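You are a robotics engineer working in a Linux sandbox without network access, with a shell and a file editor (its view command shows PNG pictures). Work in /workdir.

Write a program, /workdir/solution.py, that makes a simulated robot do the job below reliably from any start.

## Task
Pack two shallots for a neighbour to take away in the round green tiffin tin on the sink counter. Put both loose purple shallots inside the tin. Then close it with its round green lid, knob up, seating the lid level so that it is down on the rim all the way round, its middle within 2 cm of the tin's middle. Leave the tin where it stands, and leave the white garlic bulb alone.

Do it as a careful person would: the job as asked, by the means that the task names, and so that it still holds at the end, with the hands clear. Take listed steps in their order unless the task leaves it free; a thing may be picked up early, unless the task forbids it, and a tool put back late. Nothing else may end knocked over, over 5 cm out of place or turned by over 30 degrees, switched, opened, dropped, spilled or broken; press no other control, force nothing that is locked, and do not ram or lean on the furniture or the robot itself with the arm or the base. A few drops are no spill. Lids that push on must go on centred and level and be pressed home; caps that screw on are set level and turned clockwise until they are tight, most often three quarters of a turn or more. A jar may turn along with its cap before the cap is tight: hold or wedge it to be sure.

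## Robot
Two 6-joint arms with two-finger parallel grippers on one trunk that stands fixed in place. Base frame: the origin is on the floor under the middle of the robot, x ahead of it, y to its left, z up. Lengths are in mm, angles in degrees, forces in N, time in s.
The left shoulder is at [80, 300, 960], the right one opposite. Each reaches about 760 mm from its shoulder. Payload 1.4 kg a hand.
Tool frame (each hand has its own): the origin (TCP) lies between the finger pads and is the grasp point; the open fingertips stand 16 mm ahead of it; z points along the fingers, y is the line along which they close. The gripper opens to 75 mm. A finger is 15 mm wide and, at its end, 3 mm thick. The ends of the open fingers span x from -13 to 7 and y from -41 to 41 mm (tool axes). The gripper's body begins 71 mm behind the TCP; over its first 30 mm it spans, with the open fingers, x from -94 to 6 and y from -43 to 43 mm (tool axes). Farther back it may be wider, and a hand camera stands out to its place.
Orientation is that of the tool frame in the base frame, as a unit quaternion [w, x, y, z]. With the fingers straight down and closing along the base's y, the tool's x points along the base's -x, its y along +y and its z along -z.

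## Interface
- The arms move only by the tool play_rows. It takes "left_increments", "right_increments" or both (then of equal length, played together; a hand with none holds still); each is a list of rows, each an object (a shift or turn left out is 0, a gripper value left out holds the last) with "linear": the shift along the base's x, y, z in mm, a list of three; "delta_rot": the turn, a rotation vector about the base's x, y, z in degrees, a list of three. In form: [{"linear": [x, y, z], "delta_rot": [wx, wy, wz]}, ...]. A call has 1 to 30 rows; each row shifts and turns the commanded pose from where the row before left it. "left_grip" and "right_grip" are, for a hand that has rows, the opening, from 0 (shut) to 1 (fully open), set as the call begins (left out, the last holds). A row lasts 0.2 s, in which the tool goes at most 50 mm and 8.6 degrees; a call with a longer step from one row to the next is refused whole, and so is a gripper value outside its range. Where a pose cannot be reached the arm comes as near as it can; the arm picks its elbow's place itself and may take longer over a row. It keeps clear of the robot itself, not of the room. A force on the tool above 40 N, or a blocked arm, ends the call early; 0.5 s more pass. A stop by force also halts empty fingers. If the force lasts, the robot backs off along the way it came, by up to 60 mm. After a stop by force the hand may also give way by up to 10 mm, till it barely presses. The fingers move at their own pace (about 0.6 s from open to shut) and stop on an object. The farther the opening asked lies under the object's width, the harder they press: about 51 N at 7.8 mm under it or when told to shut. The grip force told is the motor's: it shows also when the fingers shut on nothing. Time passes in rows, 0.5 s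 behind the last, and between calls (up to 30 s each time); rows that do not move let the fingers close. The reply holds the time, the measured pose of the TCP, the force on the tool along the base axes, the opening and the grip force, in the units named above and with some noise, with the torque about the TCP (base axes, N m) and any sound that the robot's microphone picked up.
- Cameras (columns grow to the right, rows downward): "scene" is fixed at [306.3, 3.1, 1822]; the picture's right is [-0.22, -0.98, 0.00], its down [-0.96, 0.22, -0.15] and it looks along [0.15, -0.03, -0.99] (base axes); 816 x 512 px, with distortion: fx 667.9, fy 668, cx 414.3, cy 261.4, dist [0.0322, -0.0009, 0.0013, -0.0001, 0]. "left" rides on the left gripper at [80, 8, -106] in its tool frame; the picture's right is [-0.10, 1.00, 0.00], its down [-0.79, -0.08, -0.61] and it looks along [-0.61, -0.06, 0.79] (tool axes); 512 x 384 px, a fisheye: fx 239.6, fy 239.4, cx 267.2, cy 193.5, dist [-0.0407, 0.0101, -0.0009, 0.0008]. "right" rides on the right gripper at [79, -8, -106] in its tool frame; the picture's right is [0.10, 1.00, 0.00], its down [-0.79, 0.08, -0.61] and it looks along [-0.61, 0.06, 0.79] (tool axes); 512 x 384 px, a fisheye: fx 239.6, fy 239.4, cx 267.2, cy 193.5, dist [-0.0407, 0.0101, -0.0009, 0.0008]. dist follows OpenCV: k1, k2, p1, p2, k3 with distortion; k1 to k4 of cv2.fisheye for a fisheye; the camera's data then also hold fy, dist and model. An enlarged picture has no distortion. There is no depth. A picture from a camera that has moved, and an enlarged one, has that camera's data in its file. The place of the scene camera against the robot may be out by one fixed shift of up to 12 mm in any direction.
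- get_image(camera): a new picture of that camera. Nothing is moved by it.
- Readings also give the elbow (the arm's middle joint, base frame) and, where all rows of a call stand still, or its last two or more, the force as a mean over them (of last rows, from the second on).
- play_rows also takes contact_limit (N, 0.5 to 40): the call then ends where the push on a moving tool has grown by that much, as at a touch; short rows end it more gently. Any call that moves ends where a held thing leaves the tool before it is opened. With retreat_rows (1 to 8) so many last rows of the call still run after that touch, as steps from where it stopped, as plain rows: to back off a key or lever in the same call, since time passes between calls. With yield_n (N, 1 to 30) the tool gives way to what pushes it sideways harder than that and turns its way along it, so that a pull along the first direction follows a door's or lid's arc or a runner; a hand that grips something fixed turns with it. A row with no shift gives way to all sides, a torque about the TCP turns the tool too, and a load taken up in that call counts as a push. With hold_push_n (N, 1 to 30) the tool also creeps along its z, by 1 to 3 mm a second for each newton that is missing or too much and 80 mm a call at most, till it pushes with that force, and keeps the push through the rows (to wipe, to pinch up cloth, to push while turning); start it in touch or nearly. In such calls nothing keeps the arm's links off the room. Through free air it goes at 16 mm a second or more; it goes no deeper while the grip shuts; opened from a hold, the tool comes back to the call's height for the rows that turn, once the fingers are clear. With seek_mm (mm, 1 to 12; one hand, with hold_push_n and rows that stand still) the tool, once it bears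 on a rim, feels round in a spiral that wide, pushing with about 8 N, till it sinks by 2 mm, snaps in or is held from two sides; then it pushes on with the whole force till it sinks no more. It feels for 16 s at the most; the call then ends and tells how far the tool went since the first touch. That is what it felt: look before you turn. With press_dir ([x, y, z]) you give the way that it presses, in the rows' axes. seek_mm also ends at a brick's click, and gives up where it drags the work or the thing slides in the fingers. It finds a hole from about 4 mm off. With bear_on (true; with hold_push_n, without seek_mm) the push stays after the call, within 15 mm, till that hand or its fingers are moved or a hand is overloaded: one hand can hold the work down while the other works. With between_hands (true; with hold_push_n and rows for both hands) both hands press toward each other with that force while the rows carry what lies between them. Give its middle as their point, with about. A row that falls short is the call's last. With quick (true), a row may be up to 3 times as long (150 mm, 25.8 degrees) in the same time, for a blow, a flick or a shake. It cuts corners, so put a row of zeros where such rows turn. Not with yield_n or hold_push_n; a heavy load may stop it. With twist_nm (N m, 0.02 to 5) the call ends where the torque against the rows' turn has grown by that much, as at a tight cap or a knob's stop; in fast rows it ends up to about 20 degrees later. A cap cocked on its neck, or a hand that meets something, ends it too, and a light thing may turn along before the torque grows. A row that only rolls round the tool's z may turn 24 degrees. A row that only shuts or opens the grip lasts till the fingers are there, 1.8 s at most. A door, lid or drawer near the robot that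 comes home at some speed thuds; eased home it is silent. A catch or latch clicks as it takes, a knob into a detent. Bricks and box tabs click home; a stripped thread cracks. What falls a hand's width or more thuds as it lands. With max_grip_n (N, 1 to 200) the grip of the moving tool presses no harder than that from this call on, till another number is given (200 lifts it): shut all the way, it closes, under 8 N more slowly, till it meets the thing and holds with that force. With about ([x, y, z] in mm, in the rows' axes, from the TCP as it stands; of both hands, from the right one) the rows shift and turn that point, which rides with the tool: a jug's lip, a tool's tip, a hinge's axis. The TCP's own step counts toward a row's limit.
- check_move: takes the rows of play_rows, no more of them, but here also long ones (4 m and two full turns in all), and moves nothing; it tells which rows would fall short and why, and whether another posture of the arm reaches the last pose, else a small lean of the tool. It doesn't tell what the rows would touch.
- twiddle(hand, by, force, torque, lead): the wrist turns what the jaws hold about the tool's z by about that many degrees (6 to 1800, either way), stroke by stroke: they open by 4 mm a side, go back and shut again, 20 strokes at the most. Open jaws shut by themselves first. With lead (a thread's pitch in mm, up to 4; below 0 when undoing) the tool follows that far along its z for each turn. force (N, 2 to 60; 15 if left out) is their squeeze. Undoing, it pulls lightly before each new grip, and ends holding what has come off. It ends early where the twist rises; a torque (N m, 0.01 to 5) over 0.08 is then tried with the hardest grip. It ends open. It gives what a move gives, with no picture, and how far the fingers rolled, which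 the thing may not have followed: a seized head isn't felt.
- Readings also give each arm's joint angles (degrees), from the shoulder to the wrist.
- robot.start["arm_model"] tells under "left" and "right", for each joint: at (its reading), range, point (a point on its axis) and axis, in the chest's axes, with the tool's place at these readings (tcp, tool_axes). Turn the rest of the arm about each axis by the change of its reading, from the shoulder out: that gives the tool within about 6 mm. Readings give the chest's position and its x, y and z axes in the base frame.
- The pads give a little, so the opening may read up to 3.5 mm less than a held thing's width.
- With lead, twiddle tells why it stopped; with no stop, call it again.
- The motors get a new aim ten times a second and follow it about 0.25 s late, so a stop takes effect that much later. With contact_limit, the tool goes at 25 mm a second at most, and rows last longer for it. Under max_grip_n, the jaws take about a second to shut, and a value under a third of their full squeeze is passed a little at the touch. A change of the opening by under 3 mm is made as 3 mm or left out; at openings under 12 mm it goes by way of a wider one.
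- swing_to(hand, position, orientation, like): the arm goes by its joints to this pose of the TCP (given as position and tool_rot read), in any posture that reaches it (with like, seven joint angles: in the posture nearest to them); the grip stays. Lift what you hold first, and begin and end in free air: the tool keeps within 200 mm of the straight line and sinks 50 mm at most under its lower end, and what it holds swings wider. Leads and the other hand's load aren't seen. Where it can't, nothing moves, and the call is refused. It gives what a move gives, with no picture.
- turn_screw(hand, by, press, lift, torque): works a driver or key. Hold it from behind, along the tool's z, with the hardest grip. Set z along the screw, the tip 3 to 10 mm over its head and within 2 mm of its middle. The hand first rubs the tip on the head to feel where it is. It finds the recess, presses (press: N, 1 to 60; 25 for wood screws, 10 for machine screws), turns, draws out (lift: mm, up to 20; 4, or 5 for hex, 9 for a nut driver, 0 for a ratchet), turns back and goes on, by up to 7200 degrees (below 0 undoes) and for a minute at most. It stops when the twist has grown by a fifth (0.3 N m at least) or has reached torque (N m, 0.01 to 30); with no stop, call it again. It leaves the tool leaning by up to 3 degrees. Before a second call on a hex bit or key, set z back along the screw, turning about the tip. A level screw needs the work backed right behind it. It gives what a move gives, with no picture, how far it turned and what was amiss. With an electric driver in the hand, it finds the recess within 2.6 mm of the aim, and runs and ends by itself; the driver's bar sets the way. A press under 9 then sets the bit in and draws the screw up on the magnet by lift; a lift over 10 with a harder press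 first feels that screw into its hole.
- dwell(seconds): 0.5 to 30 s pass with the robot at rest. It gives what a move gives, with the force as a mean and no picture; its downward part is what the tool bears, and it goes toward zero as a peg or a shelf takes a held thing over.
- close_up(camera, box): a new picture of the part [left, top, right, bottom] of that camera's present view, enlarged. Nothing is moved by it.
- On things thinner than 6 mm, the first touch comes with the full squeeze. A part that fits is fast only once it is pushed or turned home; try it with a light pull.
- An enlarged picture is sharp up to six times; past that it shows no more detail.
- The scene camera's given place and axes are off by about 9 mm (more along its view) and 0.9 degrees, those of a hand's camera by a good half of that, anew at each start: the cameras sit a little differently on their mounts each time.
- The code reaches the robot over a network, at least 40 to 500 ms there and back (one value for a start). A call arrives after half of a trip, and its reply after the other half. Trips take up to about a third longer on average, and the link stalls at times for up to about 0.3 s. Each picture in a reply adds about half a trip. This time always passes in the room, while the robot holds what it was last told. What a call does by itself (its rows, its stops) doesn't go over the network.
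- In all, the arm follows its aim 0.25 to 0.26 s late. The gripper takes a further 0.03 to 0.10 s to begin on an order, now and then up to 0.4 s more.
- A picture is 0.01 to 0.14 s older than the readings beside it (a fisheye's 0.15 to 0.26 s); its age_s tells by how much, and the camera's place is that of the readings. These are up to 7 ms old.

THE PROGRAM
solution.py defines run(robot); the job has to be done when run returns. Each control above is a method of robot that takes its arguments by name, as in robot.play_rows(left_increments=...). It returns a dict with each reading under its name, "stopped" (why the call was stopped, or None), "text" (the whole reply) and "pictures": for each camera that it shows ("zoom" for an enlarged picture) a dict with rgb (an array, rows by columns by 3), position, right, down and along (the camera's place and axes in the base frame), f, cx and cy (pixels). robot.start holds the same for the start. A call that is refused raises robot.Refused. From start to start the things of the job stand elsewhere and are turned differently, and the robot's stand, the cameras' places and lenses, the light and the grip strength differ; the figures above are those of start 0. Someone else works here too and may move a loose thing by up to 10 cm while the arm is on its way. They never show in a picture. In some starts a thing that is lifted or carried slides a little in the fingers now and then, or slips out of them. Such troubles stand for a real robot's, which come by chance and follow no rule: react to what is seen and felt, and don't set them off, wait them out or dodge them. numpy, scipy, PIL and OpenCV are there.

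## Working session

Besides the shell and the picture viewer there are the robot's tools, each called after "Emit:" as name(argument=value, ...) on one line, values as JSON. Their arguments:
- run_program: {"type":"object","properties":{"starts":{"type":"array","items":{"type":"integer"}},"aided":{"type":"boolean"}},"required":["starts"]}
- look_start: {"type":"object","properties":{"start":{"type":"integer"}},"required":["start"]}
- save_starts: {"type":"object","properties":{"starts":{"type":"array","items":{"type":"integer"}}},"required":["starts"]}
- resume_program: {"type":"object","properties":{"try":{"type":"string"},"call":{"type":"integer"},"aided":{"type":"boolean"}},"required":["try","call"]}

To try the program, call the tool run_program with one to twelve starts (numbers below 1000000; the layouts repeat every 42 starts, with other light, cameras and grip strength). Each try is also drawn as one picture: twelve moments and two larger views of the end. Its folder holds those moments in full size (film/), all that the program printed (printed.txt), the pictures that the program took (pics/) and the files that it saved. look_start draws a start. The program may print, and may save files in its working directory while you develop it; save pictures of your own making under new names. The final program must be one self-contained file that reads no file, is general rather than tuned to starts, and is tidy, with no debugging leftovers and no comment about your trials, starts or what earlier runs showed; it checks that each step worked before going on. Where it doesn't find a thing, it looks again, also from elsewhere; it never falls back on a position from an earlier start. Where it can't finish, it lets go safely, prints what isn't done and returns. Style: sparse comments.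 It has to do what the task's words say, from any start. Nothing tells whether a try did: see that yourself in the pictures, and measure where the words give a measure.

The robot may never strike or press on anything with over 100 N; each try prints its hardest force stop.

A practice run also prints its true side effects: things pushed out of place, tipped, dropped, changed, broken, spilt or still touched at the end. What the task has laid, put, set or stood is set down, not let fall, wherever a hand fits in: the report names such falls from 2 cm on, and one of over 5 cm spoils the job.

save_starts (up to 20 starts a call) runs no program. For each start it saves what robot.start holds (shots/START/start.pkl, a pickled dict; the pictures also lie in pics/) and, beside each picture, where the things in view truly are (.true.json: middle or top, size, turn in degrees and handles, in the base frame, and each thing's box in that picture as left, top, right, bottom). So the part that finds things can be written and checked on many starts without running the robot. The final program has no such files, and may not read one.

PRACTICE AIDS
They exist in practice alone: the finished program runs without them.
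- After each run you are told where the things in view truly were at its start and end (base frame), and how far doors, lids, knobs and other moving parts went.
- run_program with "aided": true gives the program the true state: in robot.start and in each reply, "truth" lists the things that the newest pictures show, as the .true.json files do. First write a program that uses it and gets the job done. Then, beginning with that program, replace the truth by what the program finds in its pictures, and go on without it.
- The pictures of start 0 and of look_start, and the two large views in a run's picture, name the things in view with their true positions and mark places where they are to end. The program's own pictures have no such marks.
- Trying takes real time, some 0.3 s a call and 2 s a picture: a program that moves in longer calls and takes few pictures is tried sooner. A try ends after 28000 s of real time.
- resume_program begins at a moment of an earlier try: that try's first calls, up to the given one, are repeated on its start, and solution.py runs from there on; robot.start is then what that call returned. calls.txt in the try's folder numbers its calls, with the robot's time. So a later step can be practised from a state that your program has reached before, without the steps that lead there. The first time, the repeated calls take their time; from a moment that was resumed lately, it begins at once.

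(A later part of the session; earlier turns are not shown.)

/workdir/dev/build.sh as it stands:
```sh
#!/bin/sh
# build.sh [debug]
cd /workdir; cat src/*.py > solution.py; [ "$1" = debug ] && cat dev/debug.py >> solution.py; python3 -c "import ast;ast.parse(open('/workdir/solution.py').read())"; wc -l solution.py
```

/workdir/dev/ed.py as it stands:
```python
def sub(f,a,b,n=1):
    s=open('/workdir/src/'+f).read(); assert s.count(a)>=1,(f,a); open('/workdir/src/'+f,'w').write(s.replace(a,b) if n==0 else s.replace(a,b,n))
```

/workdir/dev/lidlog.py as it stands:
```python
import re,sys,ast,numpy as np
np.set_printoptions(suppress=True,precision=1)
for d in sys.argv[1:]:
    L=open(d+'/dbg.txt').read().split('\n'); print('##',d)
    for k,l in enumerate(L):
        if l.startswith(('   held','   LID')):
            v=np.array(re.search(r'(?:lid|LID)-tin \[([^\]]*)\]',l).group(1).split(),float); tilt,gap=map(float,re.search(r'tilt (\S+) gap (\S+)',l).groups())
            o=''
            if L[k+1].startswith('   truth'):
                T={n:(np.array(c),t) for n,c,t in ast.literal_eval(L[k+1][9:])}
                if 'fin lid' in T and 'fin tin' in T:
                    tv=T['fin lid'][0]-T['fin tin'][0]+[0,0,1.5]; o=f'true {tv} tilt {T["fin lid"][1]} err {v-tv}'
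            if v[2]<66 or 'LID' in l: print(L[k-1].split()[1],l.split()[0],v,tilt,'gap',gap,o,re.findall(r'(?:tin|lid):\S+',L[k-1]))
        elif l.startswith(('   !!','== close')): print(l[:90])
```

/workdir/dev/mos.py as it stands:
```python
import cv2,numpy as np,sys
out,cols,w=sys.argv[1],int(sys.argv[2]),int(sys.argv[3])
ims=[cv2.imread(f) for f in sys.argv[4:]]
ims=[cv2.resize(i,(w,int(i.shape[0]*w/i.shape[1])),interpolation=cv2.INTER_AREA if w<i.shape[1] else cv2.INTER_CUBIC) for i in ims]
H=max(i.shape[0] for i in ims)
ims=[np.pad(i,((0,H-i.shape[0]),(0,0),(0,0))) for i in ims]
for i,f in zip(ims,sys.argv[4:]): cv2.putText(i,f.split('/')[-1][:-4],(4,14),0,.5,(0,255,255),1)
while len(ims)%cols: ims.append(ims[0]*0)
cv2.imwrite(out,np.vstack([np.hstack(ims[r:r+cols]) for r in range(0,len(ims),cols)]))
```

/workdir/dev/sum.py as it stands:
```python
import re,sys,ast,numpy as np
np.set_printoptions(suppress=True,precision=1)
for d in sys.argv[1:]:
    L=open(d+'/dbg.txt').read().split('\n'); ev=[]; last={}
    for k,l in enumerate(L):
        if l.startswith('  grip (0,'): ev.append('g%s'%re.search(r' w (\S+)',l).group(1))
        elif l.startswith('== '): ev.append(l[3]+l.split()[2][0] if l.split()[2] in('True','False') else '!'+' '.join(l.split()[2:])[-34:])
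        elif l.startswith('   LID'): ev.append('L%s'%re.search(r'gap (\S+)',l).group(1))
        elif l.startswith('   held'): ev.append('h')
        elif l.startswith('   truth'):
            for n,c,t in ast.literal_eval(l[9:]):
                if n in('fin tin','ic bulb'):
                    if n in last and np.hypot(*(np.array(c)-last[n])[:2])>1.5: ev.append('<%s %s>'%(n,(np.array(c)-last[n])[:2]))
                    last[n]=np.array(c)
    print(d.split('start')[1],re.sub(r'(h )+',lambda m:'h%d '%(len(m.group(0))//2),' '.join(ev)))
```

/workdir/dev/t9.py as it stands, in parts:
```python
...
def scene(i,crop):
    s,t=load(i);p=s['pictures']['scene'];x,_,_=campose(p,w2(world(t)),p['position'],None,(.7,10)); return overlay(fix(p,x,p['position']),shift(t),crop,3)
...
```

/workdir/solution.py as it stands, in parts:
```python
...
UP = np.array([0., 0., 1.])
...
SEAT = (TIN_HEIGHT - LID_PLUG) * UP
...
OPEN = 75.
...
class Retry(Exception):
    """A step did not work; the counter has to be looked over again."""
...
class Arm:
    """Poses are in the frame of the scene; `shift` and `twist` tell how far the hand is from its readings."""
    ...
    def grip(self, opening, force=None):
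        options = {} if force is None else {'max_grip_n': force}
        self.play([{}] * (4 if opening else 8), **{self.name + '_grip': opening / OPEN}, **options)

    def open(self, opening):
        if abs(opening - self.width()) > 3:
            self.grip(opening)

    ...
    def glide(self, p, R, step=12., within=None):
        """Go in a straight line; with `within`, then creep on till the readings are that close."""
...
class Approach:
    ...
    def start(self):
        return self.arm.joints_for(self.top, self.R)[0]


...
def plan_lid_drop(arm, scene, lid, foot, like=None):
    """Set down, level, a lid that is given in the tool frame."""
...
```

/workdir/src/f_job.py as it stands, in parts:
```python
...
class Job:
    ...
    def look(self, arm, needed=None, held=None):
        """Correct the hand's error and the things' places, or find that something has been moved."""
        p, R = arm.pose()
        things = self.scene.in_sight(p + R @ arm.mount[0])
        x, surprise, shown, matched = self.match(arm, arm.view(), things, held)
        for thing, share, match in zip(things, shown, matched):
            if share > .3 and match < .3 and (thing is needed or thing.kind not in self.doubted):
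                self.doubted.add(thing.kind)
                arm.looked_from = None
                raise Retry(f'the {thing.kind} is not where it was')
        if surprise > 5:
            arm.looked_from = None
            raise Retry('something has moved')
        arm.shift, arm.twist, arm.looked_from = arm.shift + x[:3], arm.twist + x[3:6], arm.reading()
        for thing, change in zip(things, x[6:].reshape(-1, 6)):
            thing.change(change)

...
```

Emit:
run_program(starts=[148,149,150,151,152,153,154,155,156,158,159,160], aided=true)

```text
start 148: the program ran to its end; ended at 254 s after 107 calls; force stops 0; side effects: none; picture: runs/014_start148/film.png
truly, at the start (base frame, mm): shallot middle [694.0, -3.0, 880.0], turned -175.0 degrees; tiffin top [563.0, -60.0, 864.0], turned -91.0 degrees; shallot middle [472.0, -187.0, 881.0], turned -60.0 degrees; tiffin lid middle [487.0, 90.0, 888.0], turned -90.0 degrees; tiffin tin middle [563.0, -60.0, 890.0], turned -91.0 degrees; right stove knob middle [564.0, 303.0, 932.0], turned to -0.0 degrees (shut 0.0, open 160.0)
truly, at the end (base frame, mm): shallot middle [582.0, -86.0, 884.0], turned -171.0 degrees; tiffin top [563.0, -60.0, 864.0], turned -91.0 degrees; shallot middle [576.0, -41.0, 885.0], turned -8.0 degrees; tiffin lid middle [562.0, -59.0, 943.0], turned -106.0 degrees; tiffin tin middle [563.0, -60.0, 890.0], turned -91.0 degrees; right stove knob middle [564.0, 303.0, 932.0], turned to -0.0 degrees (shut 0.0, open 160.0)
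truly, parts that move: right stove knob turns from 0 (shut) to 160 (open) degrees: -0 at the start, -0 to -0 on the way, -0 at the end; left stove knob turns from 0 (shut) to 160 (open) degrees: -0 at the start, -0 to -0 on the way, -0 at the end
Done: both shallots are in the tin and the lid is seated.

start 149: the program ran to its end; ended at 224 s after 102 calls; force stops 0; side effects: none; picture: runs/014_start149/film.png
truly, at the start (base frame, mm): shallot middle [663.0, 58.0, 880.0], turned 67.0 degrees; tiffin top [490.0, 0.0, 864.0], turned -90.0 degrees; shallot middle [511.0, -105.0, 881.0], turned -53.0 degrees; tiffin lid middle [487.0, 140.0, 888.0], turned -90.0 degrees; tiffin tin middle [490.0, 0.0, 890.0], turned -90.0 degrees; right stove knob middle [564.0, 353.0, 932.0], turned to -0.0 degrees (shut 0.0, open 160.0); garlic bulb middle [750.0, 30.0, 884.0], turned -90.0 degrees
truly, at the end (base frame, mm): tiffin lid middle [491.0, -1.0, 943.0], turned -104.0 degrees; tiffin tin middle [490.0, 0.0, 890.0], turned -90.0 degrees; right stove knob middle [564.0, 353.0, 932.0], turned to -0.0 degrees (shut 0.0, open 160.0)
truly, parts that move: right stove knob turns from 0 (shut) to 160 (open) degrees: -0 at the start, -0 to -0 on the way, -0 at the end; left stove knob turns from 0 (shut) to 160 (open) degrees: -0 at the start, -0 to -0 on the way, -0 at the end
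Done: both shallots are in the tin and the lid is seated.

start 150: the program ran to its end; ended at 232 s after 94 calls; force stops 0; side effects: none; picture: runs/014_start150/film.png
truly, at the start (base frame, mm): shallot middle [658.0, 117.0, 880.0], turned 62.0 degrees; tiffin top [471.0, -41.0, 864.0], turned -150.0 degrees; shallot middle [435.0, -227.0, 881.0], turned -93.0 degrees; tiffin lid middle [431.0, 145.0, 888.0], turned 1.0 degrees; tiffin tin middle [471.0, -41.0, 890.0], turned -150.0 degrees; right stove knob middle [514.0, 353.0, 932.0], turned to -0.0 degrees (shut 0.0, open 160.0); garlic bulb middle [700.0, 30.0, 884.0], turned -90.0 degrees
truly, at the end (base frame, mm): tiffin lid middle [473.0, -40.0, 943.0], turned -17.0 degrees; tiffin tin middle [471.0, -41.0, 890.0], turned -150.0 degrees; right stove knob middle [514.0, 353.0, 932.0], turned to -0.0 degrees (shut 0.0, open 160.0)
truly, parts that move: right stove knob turns from 0 (shut) to 160 (open) degrees: -0 at the start, -0 to -0 on the way, -0 at the end; left stove knob turns from 0 (shut) to 160 (open) degrees: -0 at the start, -0 to -0 on the way, -0 at the end; right counter curtain fold slides from 0 (shut) to 410 (open) mm: 0 at the start, 0 to 0 on the way, 0 at the end
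Done: both shallots are in the tin and the lid is seated.

start 151: the program ran to its end; ended at 224 s after 90 calls; force stops 0; side effects: none; picture: runs/014_start151/film.png
truly, at the start (base frame, mm): shallot middle [665.0, 20.0, 880.0], turned 13.0 degrees; tiffin top [490.0, -50.0, 864.0], turned -90.0 degrees; shallot middle [469.0, -168.0, 881.0], turned 109.0 degrees; tiffin lid middle [487.0, 90.0, 888.0], turned -90.0 degrees; tiffin tin middle [490.0, -50.0, 890.0], turned -90.0 degrees; right stove knob middle [564.0, 303.0, 932.0], turned to -0.0 degrees (shut 0.0, open 160.0)
truly, at the end (base frame, mm): tiffin lid middle [491.0, -50.0, 943.0], turned -103.0 degrees; tiffin tin middle [490.0, -50.0, 890.0], turned -90.0 degrees; right stove knob middle [564.0, 303.0, 932.0], turned to -0.0 degrees (shut 0.0, open 160.0)
truly, parts that move: right stove knob turns from 0 (shut) to 160 (open) degrees: -0 at the start, -0 to -0 on the way, -0 at the end; left stove knob turns from 0 (shut) to 160 (open) degrees: -0 at the start, -0 to -0 on the way, -0 at the end
Done: both shallots are in the tin and the lid is seated.

start 152: the program ran to its end; ended at 253 s after 104 calls; force stops 0; side effects: none; picture: runs/014_start152/film.png
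truly, at the start (base frame, mm): shallot middle [685.0, 57.0, 880.0], turned 36.0 degrees; tiffin top [540.0, -74.0, 864.0], turned 18.0 degrees; shallot middle [492.0, -274.0, 881.0], turned -71.0 degrees; tiffin lid middle [544.0, 146.0, 888.0], turned -6.0 degrees; tiffin tin middle [540.0, -74.0, 890.0], turned 18.0 degrees; right stove knob middle [614.0, 353.0, 932.0], turned to -0.0 degrees (shut 0.0, open 160.0)
truly, at the end (base frame, mm): tiffin lid middle [540.0, -72.0, 943.0], turned -26.0 degrees; tiffin tin middle [540.0, -74.0, 890.0], turned 18.0 degrees
truly, parts that move: right stove knob turns from 0 (shut) to 160 (open) degrees: -0 at the start, -0 to -0 on the way, -0 at the end; left stove knob turns from 0 (shut) to 160 (open) degrees: -0 at the start, -0 to -0 on the way, -0 at the end; right counter curtain fold slides from 0 (shut) to 410 (open) mm: 0 at the start, 0 to 0 on the way, 0 at the end
Done: both shallots are in the tin and the lid is seated.

start 153: the program ran to its end; ended at 284 s after 109 calls; force stops 0; side effects: none; picture: runs/014_start153/film.png
truly, at the start (base frame, mm): shallot middle [662.0, 66.0, 880.0], turned 163.0 degrees; tiffin top [474.0, -23.0, 864.0], turned 2.0 degrees; shallot middle [506.0, -277.0, 881.0], turned 175.0 degrees; tiffin lid middle [486.0, 167.0, 888.0], turned 84.0 degrees; tiffin tin middle [474.0, -23.0, 890.0], turned 2.0 degrees; garlic bulb middle [750.0, 30.0, 884.0], turned -90.0 degrees
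truly, at the end (base frame, mm): tiffin lid middle [478.0, -24.0, 943.0], turned 63.0 degrees; tiffin tin middle [474.0, -24.0, 890.0], turned 3.0 degrees
truly, parts that move: right stove knob turns from 0 (shut) to 160 (open) degrees: -0 at the start, -0 to -0 on the way, -0 at the end; left stove knob turns from 0 (shut) to 160 (open) degrees: -0 at the start, -0 to -0 on the way, -0 at the end; sink tap lever turns from 0 (shut) to 80 (open) degrees: -0 at the start, -0 to -0 on the way, -0 at the end
Done: both shallots are in the tin and the lid is seated.

start 154: the program ran to its end; ended at 218 s after 101 calls; force stops 0; side effects: none; picture: runs/014_start154/film.png
truly, at the start (base frame, mm): shallot middle [639.0, -9.0, 880.0], turned -178.0 degrees; tiffin top [502.0, 5.0, 864.0], turned 95.0 degrees; shallot middle [571.0, -112.0, 881.0], turned 96.0 degrees; tiffin lid middle [486.0, 158.0, 888.0], turned -174.0 degrees; tiffin tin middle [502.0, 5.0, 890.0], turned 95.0 degrees; right stove knob middle [564.0, 353.0, 932.0], turned to -0.0 degrees (shut 0.0, open 160.0); garlic bulb middle [750.0, 30.0, 884.0], turned -90.0 degrees
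truly, at the end (base frame, mm): tiffin lid middle [503.0, 4.0, 943.0], turned 170.0 degrees; tiffin tin middle [502.0, 5.0, 890.0], turned 95.0 degrees; right stove knob middle [564.0, 353.0, 932.0], turned to -0.0 degrees (shut 0.0, open 160.0)
truly, parts that move: right stove knob turns from 0 (shut) to 160 (open) degrees: -0 at the start, -0 to -0 on the way, -0 at the end; left stove knob turns from 0 (shut) to 160 (open) degrees: -0 at the start, -0 to -0 on the way, -0 at the end
Trying again: the shallot is not where it was.
Done: both shallots are in the tin and the lid is seated.

start 155: the program ran to its end; ended at 218 s after 93 calls; force stops 0; side effects: none; picture: runs/014_start155/film.png
truly, at the start (base frame, mm): shallot middle [634.0, 124.0, 880.0], turned -25.0 degrees; tiffin top [440.0, 0.0, 864.0], turned -90.0 degrees; shallot middle [436.0, -109.0, 881.0], turned 55.0 degrees; tiffin lid middle [437.0, 140.0, 888.0], turned -90.0 degrees; tiffin tin middle [440.0, 0.0, 890.0], turned -90.0 degrees; garlic bulb middle [700.0, 30.0, 884.0], turned -90.0 degrees
truly, at the end (base frame, mm): tiffin lid middle [442.0, -1.0, 943.0], turned -105.0 degrees; tiffin tin middle [440.0, 0.0, 890.0], turned -90.0 degrees
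truly, parts that move: right stove knob turns from 0 (shut) to 160 (open) degrees: -0 at the start, -0 to -0 on the way, -0 at the end; left stove knob turns from 0 (shut) to 160 (open) degrees: -0 at the start, -0 to -0 on the way, -0 at the end
Done: both shallots are in the tin and the lid is seated.

start 156: the program ran to its end; ended at 278 s after 118 calls; force stops 0; side effects: none; picture: runs/014_start156/film.png
truly, at the start (base frame, mm): shallot middle [610.0, -26.0, 880.0], turned -58.0 degrees; tiffin top [438.0, -45.0, 864.0], turned 90.0 degrees; shallot middle [455.0, -184.0, 881.0], turned -127.0 degrees; tiffin lid middle [456.0, 113.0, 888.0], turned 9.0 degrees; tiffin tin middle [438.0, -45.0, 890.0], turned 90.0 degrees; garlic bulb middle [700.0, 30.0, 884.0], turned -90.0 degrees
truly, at the end (base frame, mm): tiffin lid middle [440.0, -44.0, 943.0], turned -8.0 degrees; tiffin tin middle [439.0, -44.0, 890.0], turned 88.0 degrees
truly, parts that move: right stove knob turns from 0 (shut) to 160 (open) degrees: -0 at the start, -0 to -0 on the way, -0 at the end; left stove knob turns from 0 (shut) to 160 (open) degrees: -0 at the start, -0 to -0 on the way, -0 at the end; sink tap lever turns from 0 (shut) to 80 (open) degrees: -0 at the start, -0 to -0 on the way, -0 at the end
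Done: both shallots are in the tin and the lid is seated.

start 158: the program ran to its end; ended at 225 s after 94 calls; force stops 0; side effects: none; picture: runs/014_start158/film.png
truly, at the start (base frame, mm): shallot middle [617.0, 141.0, 880.0], turned -66.0 degrees; tiffin top [480.0, -50.0, 864.0], turned 62.0 degrees; shallot middle [410.0, -206.0, 881.0], turned 37.0 degrees; tiffin lid middle [437.0, 140.0, 888.0], turned -90.0 degrees; tiffin tin middle [480.0, -50.0, 890.0], turned 62.0 degrees; garlic bulb middle [700.0, 30.0, 884.0], turned -90.0 degrees
truly, at the end (base frame, mm): tiffin lid middle [480.0, -50.0, 943.0], turned -107.0 degrees; tiffin tin middle [480.0, -50.0, 890.0], turned 62.0 degrees; right stove knob middle [514.0, 353.0, 932.0], turned to -0.0 degrees (shut 0.0, open 160.0)
truly, parts that move: right stove knob turns from 0 (shut) to 160 (open) degrees: -0 at the start, -0 to -0 on the way, -0 at the end; left stove knob turns from 0 (shut) to 160 (open) degrees: -0 at the start, -0 to -0 on the way, -0 at the end; right counter curtain fold slides from 0 (shut) to 410 (open) mm: 0 at the start, 0 to 0 on the way, 0 at the end
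Done: both shallots are in the tin and the lid is seated.

start 159: the program ran to its end; ended at 212 s after 95 calls; force stops 0; side effects: none; picture: runs/014_start159/film.png
truly, at the start (base frame, mm): shallot middle [566.0, 79.0, 880.0], turned -53.0 degrees; tiffin top [436.0, -32.0, 864.0], turned 96.0 degrees; shallot middle [545.0, -118.0, 881.0], turned -121.0 degrees; tiffin lid middle [440.0, 124.0, 888.0], turned 80.0 degrees; tiffin tin middle [436.0, -32.0, 890.0], turned 96.0 degrees; garlic bulb middle [700.0, 30.0, 884.0], turned -90.0 degrees
truly, at the end (base frame, mm): tiffin lid middle [436.0, -32.0, 943.0], turned 64.0 degrees; tiffin tin middle [436.0, -32.0, 890.0], turned 95.0 degrees; right stove knob middle [514.0, 353.0, 932.0], turned to -0.0 degrees (shut 0.0, open 160.0)
truly, parts that move: right stove knob turns from 0 (shut) to 160 (open) degrees: -0 at the start, -0 to -0 on the way, -0 at the end; left stove knob turns from 0 (shut) to 160 (open) degrees: -0 at the start, -0 to -0 on the way, -0 at the end; sink tap lever turns from 0 (shut) to 80 (open) degrees: -0 at the start, -0 to -0 on the way, -0 at the end
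Done: both shallots are in the tin and the lid is seated.

start 160: the program ran to its end; ended at 242 s after 92 calls; force stops 0; side effects: none; picture: runs/014_start160/film.png
truly, at the start (base frame, mm): shallot middle [548.0, 169.0, 880.0], turned -157.0 degrees; tiffin top [446.0, 32.0, 864.0], turned 79.0 degrees; shallot middle [420.0, -178.0, 881.0], turned -14.0 degrees; tiffin lid middle [437.0, 190.0, 888.0], turned -90.0 degrees; tiffin tin middle [446.0, 32.0, 890.0], turned 79.0 degrees; right stove knob middle [514.0, 403.0, 932.0], turned to -0.0 degrees (shut 0.0, open 160.0); garlic bulb middle [700.0, 80.0, 884.0], turned -90.0 degrees
truly, at the end (base frame, mm): tiffin lid middle [445.0, 33.0, 943.0], turned -108.0 degrees; tiffin tin middle [446.0, 32.0, 890.0], turned 79.0 degrees; right stove knob middle [514.0, 403.0, 932.0], turned to -0.0 degrees (shut 0.0, open 160.0)
truly, parts that move: right stove knob turns from 0 (shut) to 160 (open) degrees: -0 at the start, -0 to -0 on the way, -0 at the end; right counter curtain fold slides from 0 (shut) to 410 (open) mm: 0 at the start, 0 to 0 on the way, 0 at the end
Done: both shallots are in the tin and the lid is seated.
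```

```bash
cd /workdir; python3 dev/sum.py runs/014_start*
```

```text
148 g30.1 fF g32.6 fF fT g39.0 h6 cF L-0.4 L-0.0 cT
149 g29.8 fF g29.4 fF fT g39.0 h5 cF L1.4 L1.4 cT
150 g29.8 fF g31.7 fF fT g38.9 h5 cF L0.3 L0.7 cT
151 g33.6 fF g29.1 fF fT g39.0 h5 cF L-0.4 L-0.1 cT
152 g26.5 fF g32.2 fF fT g39.1 h6 cF L-1.0 L-1.1 cT
153 g26.8 fF g29.5 fF fT g38.9 h6 cF L0.7 L1.6 cT
154 !the shallot is not where it was g26.4 fF g29.0 fF fT g39.0 h5 cF L0.3 L-0.8 cT
155 g26.9 fF g29.5 fF fT g38.7 h5 cF L0.6 L-0.2 cT
156 g31.3 fF g26.8 fF fT g38.9 h8 cF L-0.0 L0.8 cT
158 g29.6 fF g28.1 fF fT g39.1 h5 cF L1.0 L1.0 cT
159 g28.1 fF g27.3 fF fT g38.9 h5 cF L0.6 L1.2 cT
160 g29.2 fF g31.1 fF fT g38.9 h5 cF L0.3 L1.7 cT
```

```bash
cd /workdir; python3 dev/lidlog.py runs/014_start153 runs/014_start156 | cut -c1-170; grep -E "^(gather|look|   truth|   !!)" runs/014_start154/dbg.txt | head -12 | sed -E 's/ +/ /g; s/ th \[.*//' | cut -c1-230; d=runs/014_start153; python3 - <<'E'
import cv2,glob,numpy as np
o=[]
for s in (153,156):
    f=sorted(glob.glob(f'/workdir/runs/014_start{s}/pics/*.png'))[-1]; print(f); im=cv2.imread(f)[:200,130:400][::-1,::-1]; o.append(cv2.resize(im,None,fx=3,fy=3,interpolation=cv2.INTER_CUBIC))
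cv2.imwrite('/tmp/m.jpg',np.hstack(o))
E
```

```text
## runs/014_start153
v22 held [-0.8 -1.4 65.4] 0.3 gap 11.2 true [-1.  -2.  64.5] tilt 1 err [0.2 0.6 0.9] ['tin:0.33/0.80', 'lid:0.23/0.82']
v23 held [-0.4 -0.8 65.1] 0.2 gap 10.8 true [ 0.  -1.  64.5] tilt 1 err [-0.4  0.2  0.6] ['tin:0.32/0.72', 'lid:0.23/0.82']
v24 held [ 3.6 -0.8 55.2] 1.0 gap 1.8 true [ 3.   0.  55.5] tilt 0 err [ 0.6 -0.8 -0.3] ['tin:0.36/0.62', 'lid:0.20/0.88']
== close False
v26 LID-tin [ 3.3 -0.3 55. ] 0.1 gap 0.7 true [ 4.   0.  54.5] tilt 0 err [-0.7 -0.3  0.5] ['tin:0.59/0.92', 'lid:0.73/0.96']
v27 LID-tin [ 4.1  0.2 55.2] 0.9 gap 1.6 true [ 4.   0.  54.5] tilt 0 err [0.1 0.2 0.7] ['tin:0.28/1.00', 'lid:0.73/0.71']
== close True
## runs/014_start156
v22 held [ 0.4  1.3 64.2] 0.3 gap 10.0 true [ 1.   1.  63.5] tilt 1 err [-0.6  0.3  0.7] ['tin:0.28/0.72', 'lid:0.46/0.77']
v23 held [ 2.4 -3.  58.9] 1.4 gap 6.0 true [ 2.  -3.  59.5] tilt 1 err [ 0.4  0.  -0.6] ['tin:0.31/0.79', 'lid:0.49/0.63']
v25 held [ 1.3  0.5 63.2] 0.2 gap 8.9 true [ 2.   0.  62.5] tilt 1 err [-0.7  0.5  0.7] ['tin:0.29/0.73', 'lid:0.38/0.93']
v26 held [ 0.4  0.4 55.4] 0.5 gap 1.4 true [ 1.   0.  55.5] tilt 0 err [-0.6  0.4 -0.1] ['tin:0.30/0.74', 'lid:0.44/0.85']
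== close False
v28 LID-tin [ 0.6  0.6 54.2] 0.2 gap -0.0 true [ 1.   0.  54.5] tilt 0 err [-0.4  0.6 -0.3] ['tin:0.56/0.98', 'lid:0.62/0.93']
v29 LID-tin [ 1.   0.6 54.7] 0.5 gap 0.8 true [ 1.   0.  54.5] tilt 0 err [0.  0.6 0.2] ['tin:0.19/1.00', 'lid:0.80/0.92']
== close True
gather v1 corner [418.5 65. 860. ] ('tin', [499, 4, 860]) ('lid', [482, 160, 860]) ('shallot', [639, -12, 860]) ('shallot', [568, -118, 860]) ('garlic', [752, 26, 860]) packed []
 truth [('shallot', [639.0, -9.0, 880.0], 0), ('shallot', [571.0, -112.0, 881.0], 0), ('fin lid', [486.0, 158.0, 888.0], 0), ('fin tin', [502.0, 5.0, 890.0], 0)]
 !! look the shallot is not where it was
look v2 left dx [-13.4 -7.8 9.6] dr [ 0.2 -5.7 2.4] z 1.4 -> shift [0. 0. 0.] twist [0. 0. 0.] tin:1.00/0.87 lid:0.90/0.98 shallot:0.28/0.09 shallot:0.36/0.00
 truth [('shallot', [639.0, -9.0, 880.0], 0), ('shallot', [571.0, -112.0, 881.0], 0), ('fin lid', [486.0, 158.0, 888.0], 0), ('fin tin', [502.0, 5.0, 890.0], 0)]
 !! fill the shallot is not where it was
gather v3 corner [418.5 65. 860. ] ('tin', [499, 4, 860]) ('lid', [482, 158, 860]) ('shallot', [639, -12, 860]) ('shallot', [568, -118, 860]) ('garlic', [752, 26, 860]) packed []
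 truth [('shallot', [639.0, -9.0, 880.0], 0), ('shallot', [571.0, -112.0, 881.0], 0), ('fin lid', [486.0, 158.0, 888.0], 0), ('fin tin', [502.0, 5.0, 890.0], 0)]
look v4 left dx [-12.3 -7.5 9.5] dr [ 0.3 -5.6 2.4] z 1.4 -> shift [-12.3 -7.5 9.5] twist [ 0.3 -5.6 2.4] tin:1.00/0.83 lid:0.90/0.97 shallot:0.28/0.09 shallot:0.31/0.00
 truth [('shallot', [639.0, -9.0, 880.0], 0), ('shallot', [571.0, -112.0, 881.0], 0), ('fin lid', [486.0, 158.0, 888.0], 0), ('fin tin', [502.0, 5.0, 890.0], 0)]
look v5 right dx [ -0.1 -12.8 -7.2] dr [ 1.4 2.6 -1.2] z 0.8 -> shift [ -0.1 -12.8 -7.2] twist [ 1.4 2.6 -1.2] tin:0.90/0.95 lid:0.38/1.00 shallot:0.56/0.86 shallot:1.00/0.82
 truth [('shallot', [639.0, -9.0, 880.0], 0), ('shallot', [571.0, -112.0, 881.0], 0), ('fin lid', [486.0, 158.0, 888.0], 0), ('fin tin', [502.0, 5.0, 890.0], 0)]
/workdir/runs/014_start153/pics/136_right.png
/workdir/runs/014_start156/pics/145_right.png
```

View /tmp/m.jpg

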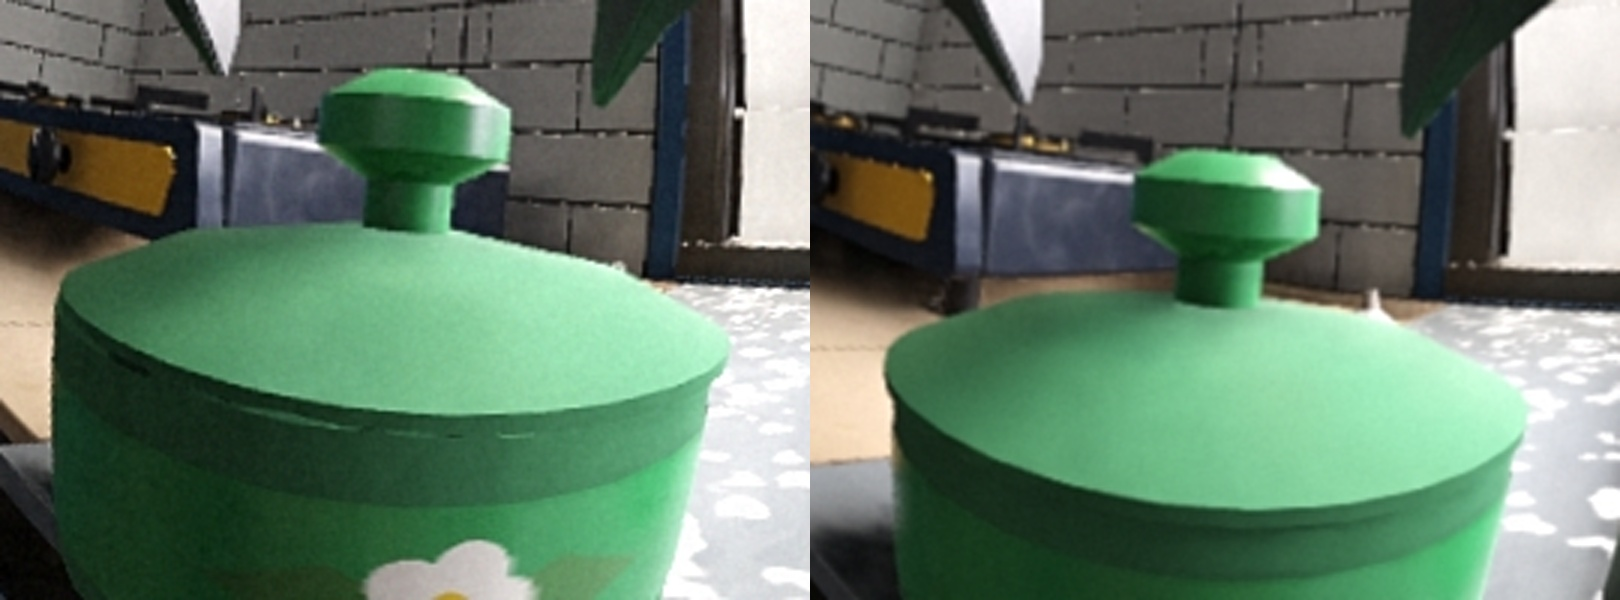

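```bash
cd /workdir; python3 dev/mos.py /tmp/m.jpg 1 1024 runs/014_start154/v02_*; grep -h -oE "shallot:[0-9.]+/[0-9.]+" runs/01[234]_start*/dbg.txt | tr ':/' '  ' | awk '$2>.3{n++; if($3<.5){print $2,$3}} END{print n}' | sort -k2 | tr '\n' ';'
```

```text
316;0.31 0.00;0.36 0.00;0.41 0.31;1.00 0.33;0.44 0.35;0.36 0.36;1.00 0.36;0.54 0.38;0.59 0.43;1.00 0.44;1.00 0.44;1.00 0.44;1.00 0.44;1.00 0.46;0.44 0.47;0.49 0.47;1.00 0.49;
```

View /tmp/m.jpg

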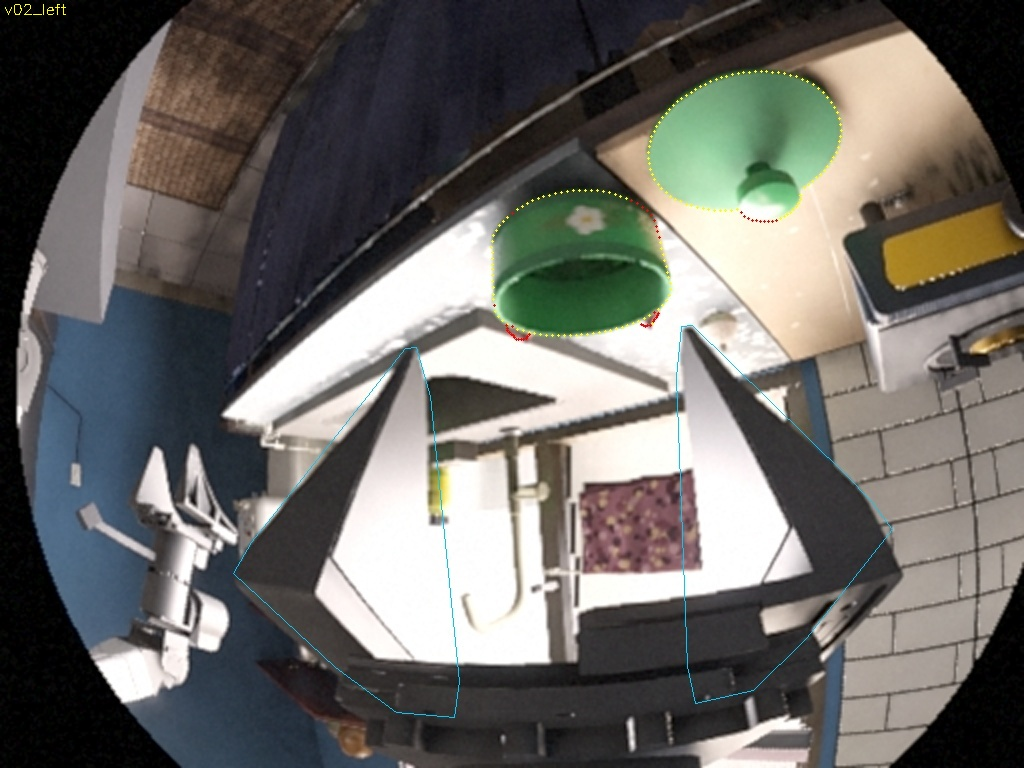

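```bash
cd /workdir; grep -E "shallot:1.00/0.[34]" runs/01[234]_start*/dbg.txt | sed -E 's/ dx.*twist \[[^]]*\]//; s/ th .*//' ; f=$(grep -E "shallot:1.00/0.[34]" runs/01[234]_start*/dbg.txt | sed -E 's/dbg.txt:look v([0-9]+).*/ \1/' | awk '{printf "%sv%02d_*.jpg\n",$1,$2}' | head -6); python3 dev/mos.py /tmp/m.jpg 3 660 $f
```

```text
runs/013_start128/dbg.txt:look v4 right tin:0.63/0.95 lid:0.00/0.00 shallot:1.00/0.74 shallot:1.00/0.44
runs/013_start128/dbg.txt:look v5 right tin:0.60/0.91 lid:0.00/0.00 shallot:1.00/0.64 shallot:1.00/0.44
runs/013_start128/dbg.txt:look v8 right tin:0.39/0.94 lid:0.22/1.00 shallot:1.00/0.33
runs/013_start132/dbg.txt:look v5 left tin:0.87/0.58 lid:0.21/1.00 shallot:0.00/0.00 shallot:1.00/0.36
runs/013_start135/dbg.txt:look v5 left tin:0.88/0.77 lid:0.30/1.00 shallot:1.00/0.44 shallot:0.00/0.00
runs/013_start147/dbg.txt:look v8 left tin:0.99/0.82 lid:0.34/0.06 shallot:1.00/0.44
runs/014_start160/dbg.txt:look v2 left tin:1.00/0.87 lid:1.00/0.88 shallot:1.00/0.85 shallot:1.00/0.49
runs/014_start160/dbg.txt:look v5 left tin:0.59/0.85 lid:0.50/0.93 shallot:0.00/0.00 shallot:1.00/0.46
```

View /tmp/m.jpg

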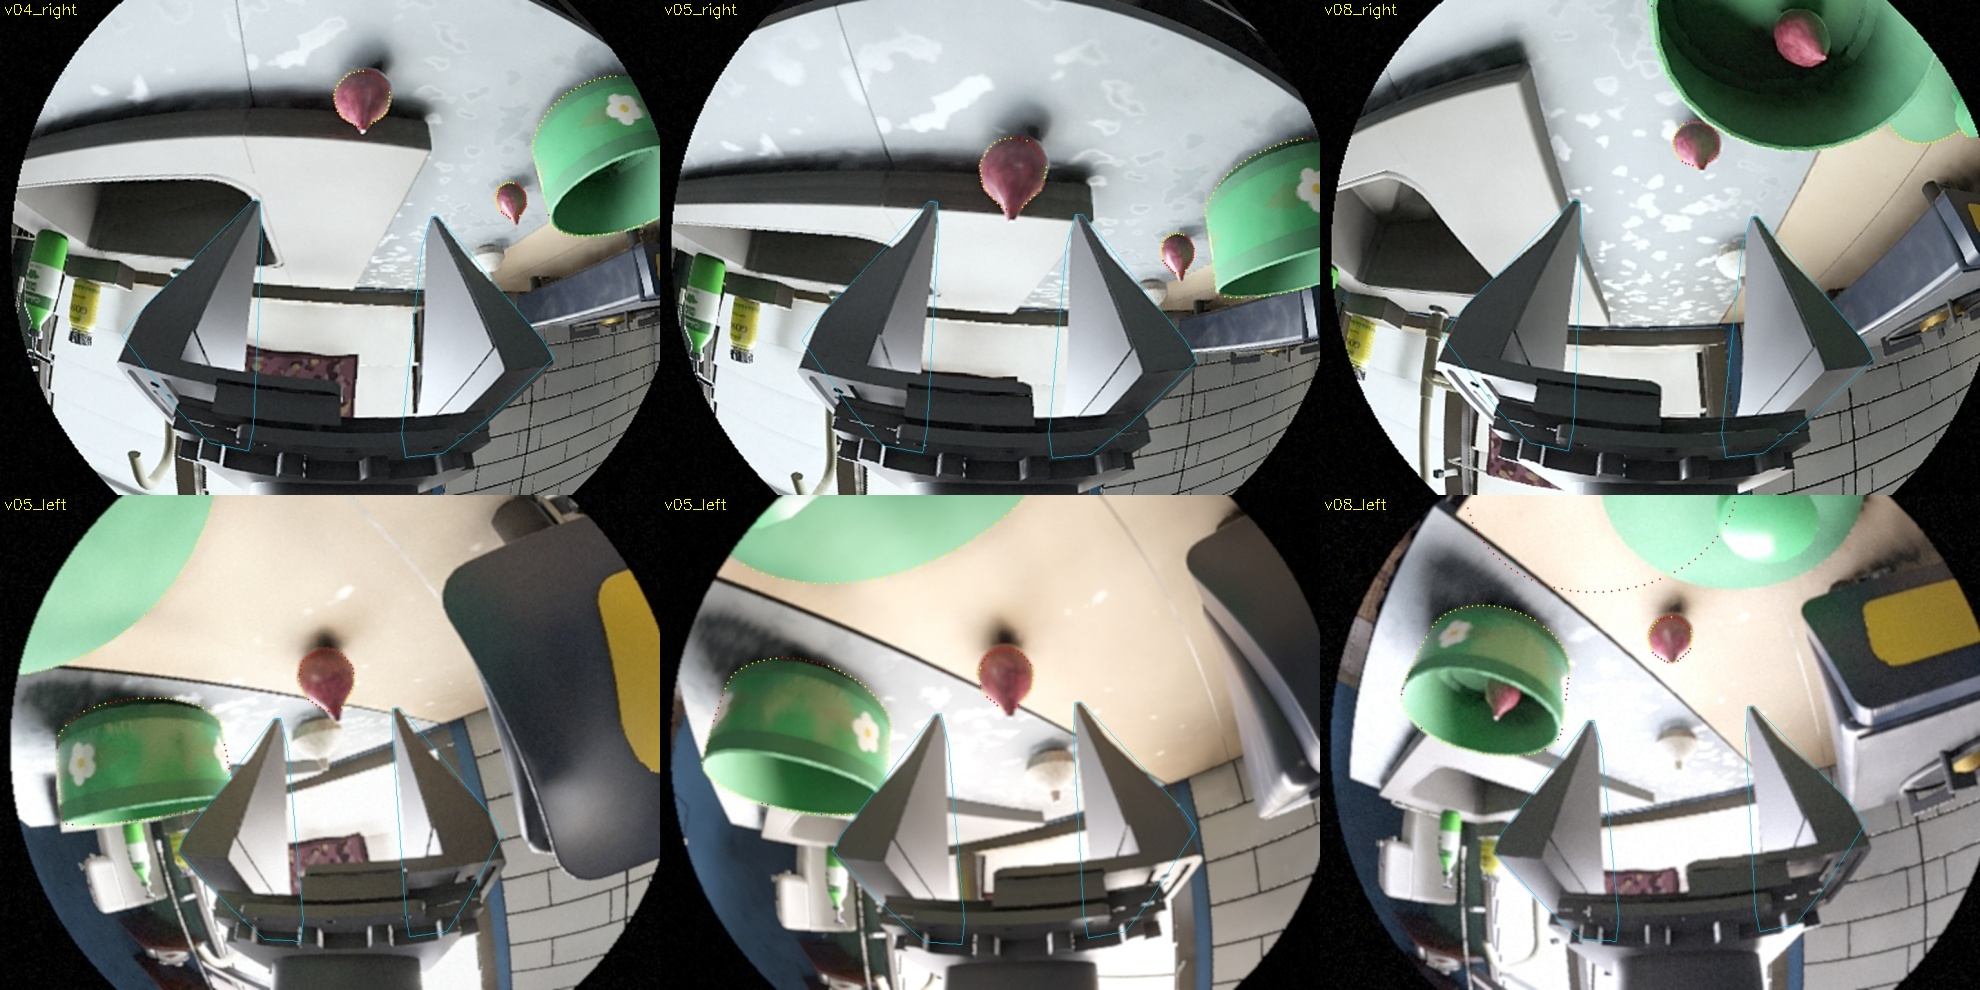

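```bash
cd /workdir; python3 - <<'E'
exec(open('/workdir/dev/ed.py').read())
sub('f_job.py','''            if share > .3 and match < .3 and (thing is needed or thing.kind not in self.doubted):
''','''            lost = share > .4 and match < .15 if thing.kind == 'shallot' else share > .3 and match < .3
            if lost and (thing is needed or thing.kind not in self.doubted):
''')
E
cat > dev/fault.py <<'E'


# ---- dev fault injection
_F = {}
_PLAN = {(634, 95): ('move', 25), (669, 88): ('move', 70), (652, 70): ('sdrop', 0.), (650, -4): ('sdrop', .5), (647, 88): ('sdrop', .8),
         (557, 62): ('ldrop', .55), (634, 94): ('ldrop', .7), (683, 47): ('ldrop', .85), (694, -3): ('ldrop', 1.), (663, 58): ('off', 8), (658, 117): ('off', 22), (665, 20): ('ldrop', .4)}
_sv = Job.survey
def _survey(job):
    _sv(job)
    if _F.get('k', [''])[0] == 'move':
        for s in job.scene.loose: s.p[1] -= _F['k'][1] * .8; s.p[0] -= _F['k'][1] * .6 * np.sign(s.p[0] - 560)
        _F.pop('k')
Job.survey = _survey
_fo = Arm.follow
def _follow(arm, path, step):
    k = _F.get('k', [''])
    if arm.carry and step in (18, 20) and len(path) > 70 and k[0] == {'shallot': 'sdrop', 'lid': 'ldrop'}[arm.carry.kind]:
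        _F.pop('k'); n = int(k[1] * (len(path) - 1)) + 1
        if n > 2: _fo(arm, path[:n], step)
        arm.grip(OPEN); arm.grip(0); raise Retry('injected slip')
    _fo(arm, path, step)
Arm.follow = _follow
_ll = Job.lower_lid
def _lower(job, drop, held):
    if _F.get('k', [''])[0] == 'off':
        d = _F.pop('k')[1]; arm = drop.arm; job.look(arm, job.scene.tin, held)
        arm.approach = plan_lid_drop(arm, job.scene, held, job.scene.tin.p + SEAT + [d * .8, d * .6, 6], drop)
        arm.glide(arm.approach.end + 15 * UP, arm.approach.R, 6, 2); arm.glide(arm.approach.end, arm.approach.R, 6); return arm.approach
    return _ll(job, drop, held)
Job.lower_lid = _lower
_run2 = run
def run(robot):
    for t in robot.start['truth']:
        if t['name'] == 'shallot' and tuple(map(int, t['centre'][:2])) in _PLAN: _F['k'] = _PLAN[tuple(map(int, t['centre'][:2]))]
    print('fault', _F); _run2(robot)
E
sh dev/build.sh debug; cat dev/fault.py >> solution.py
```

```text
1382 solution.py
```

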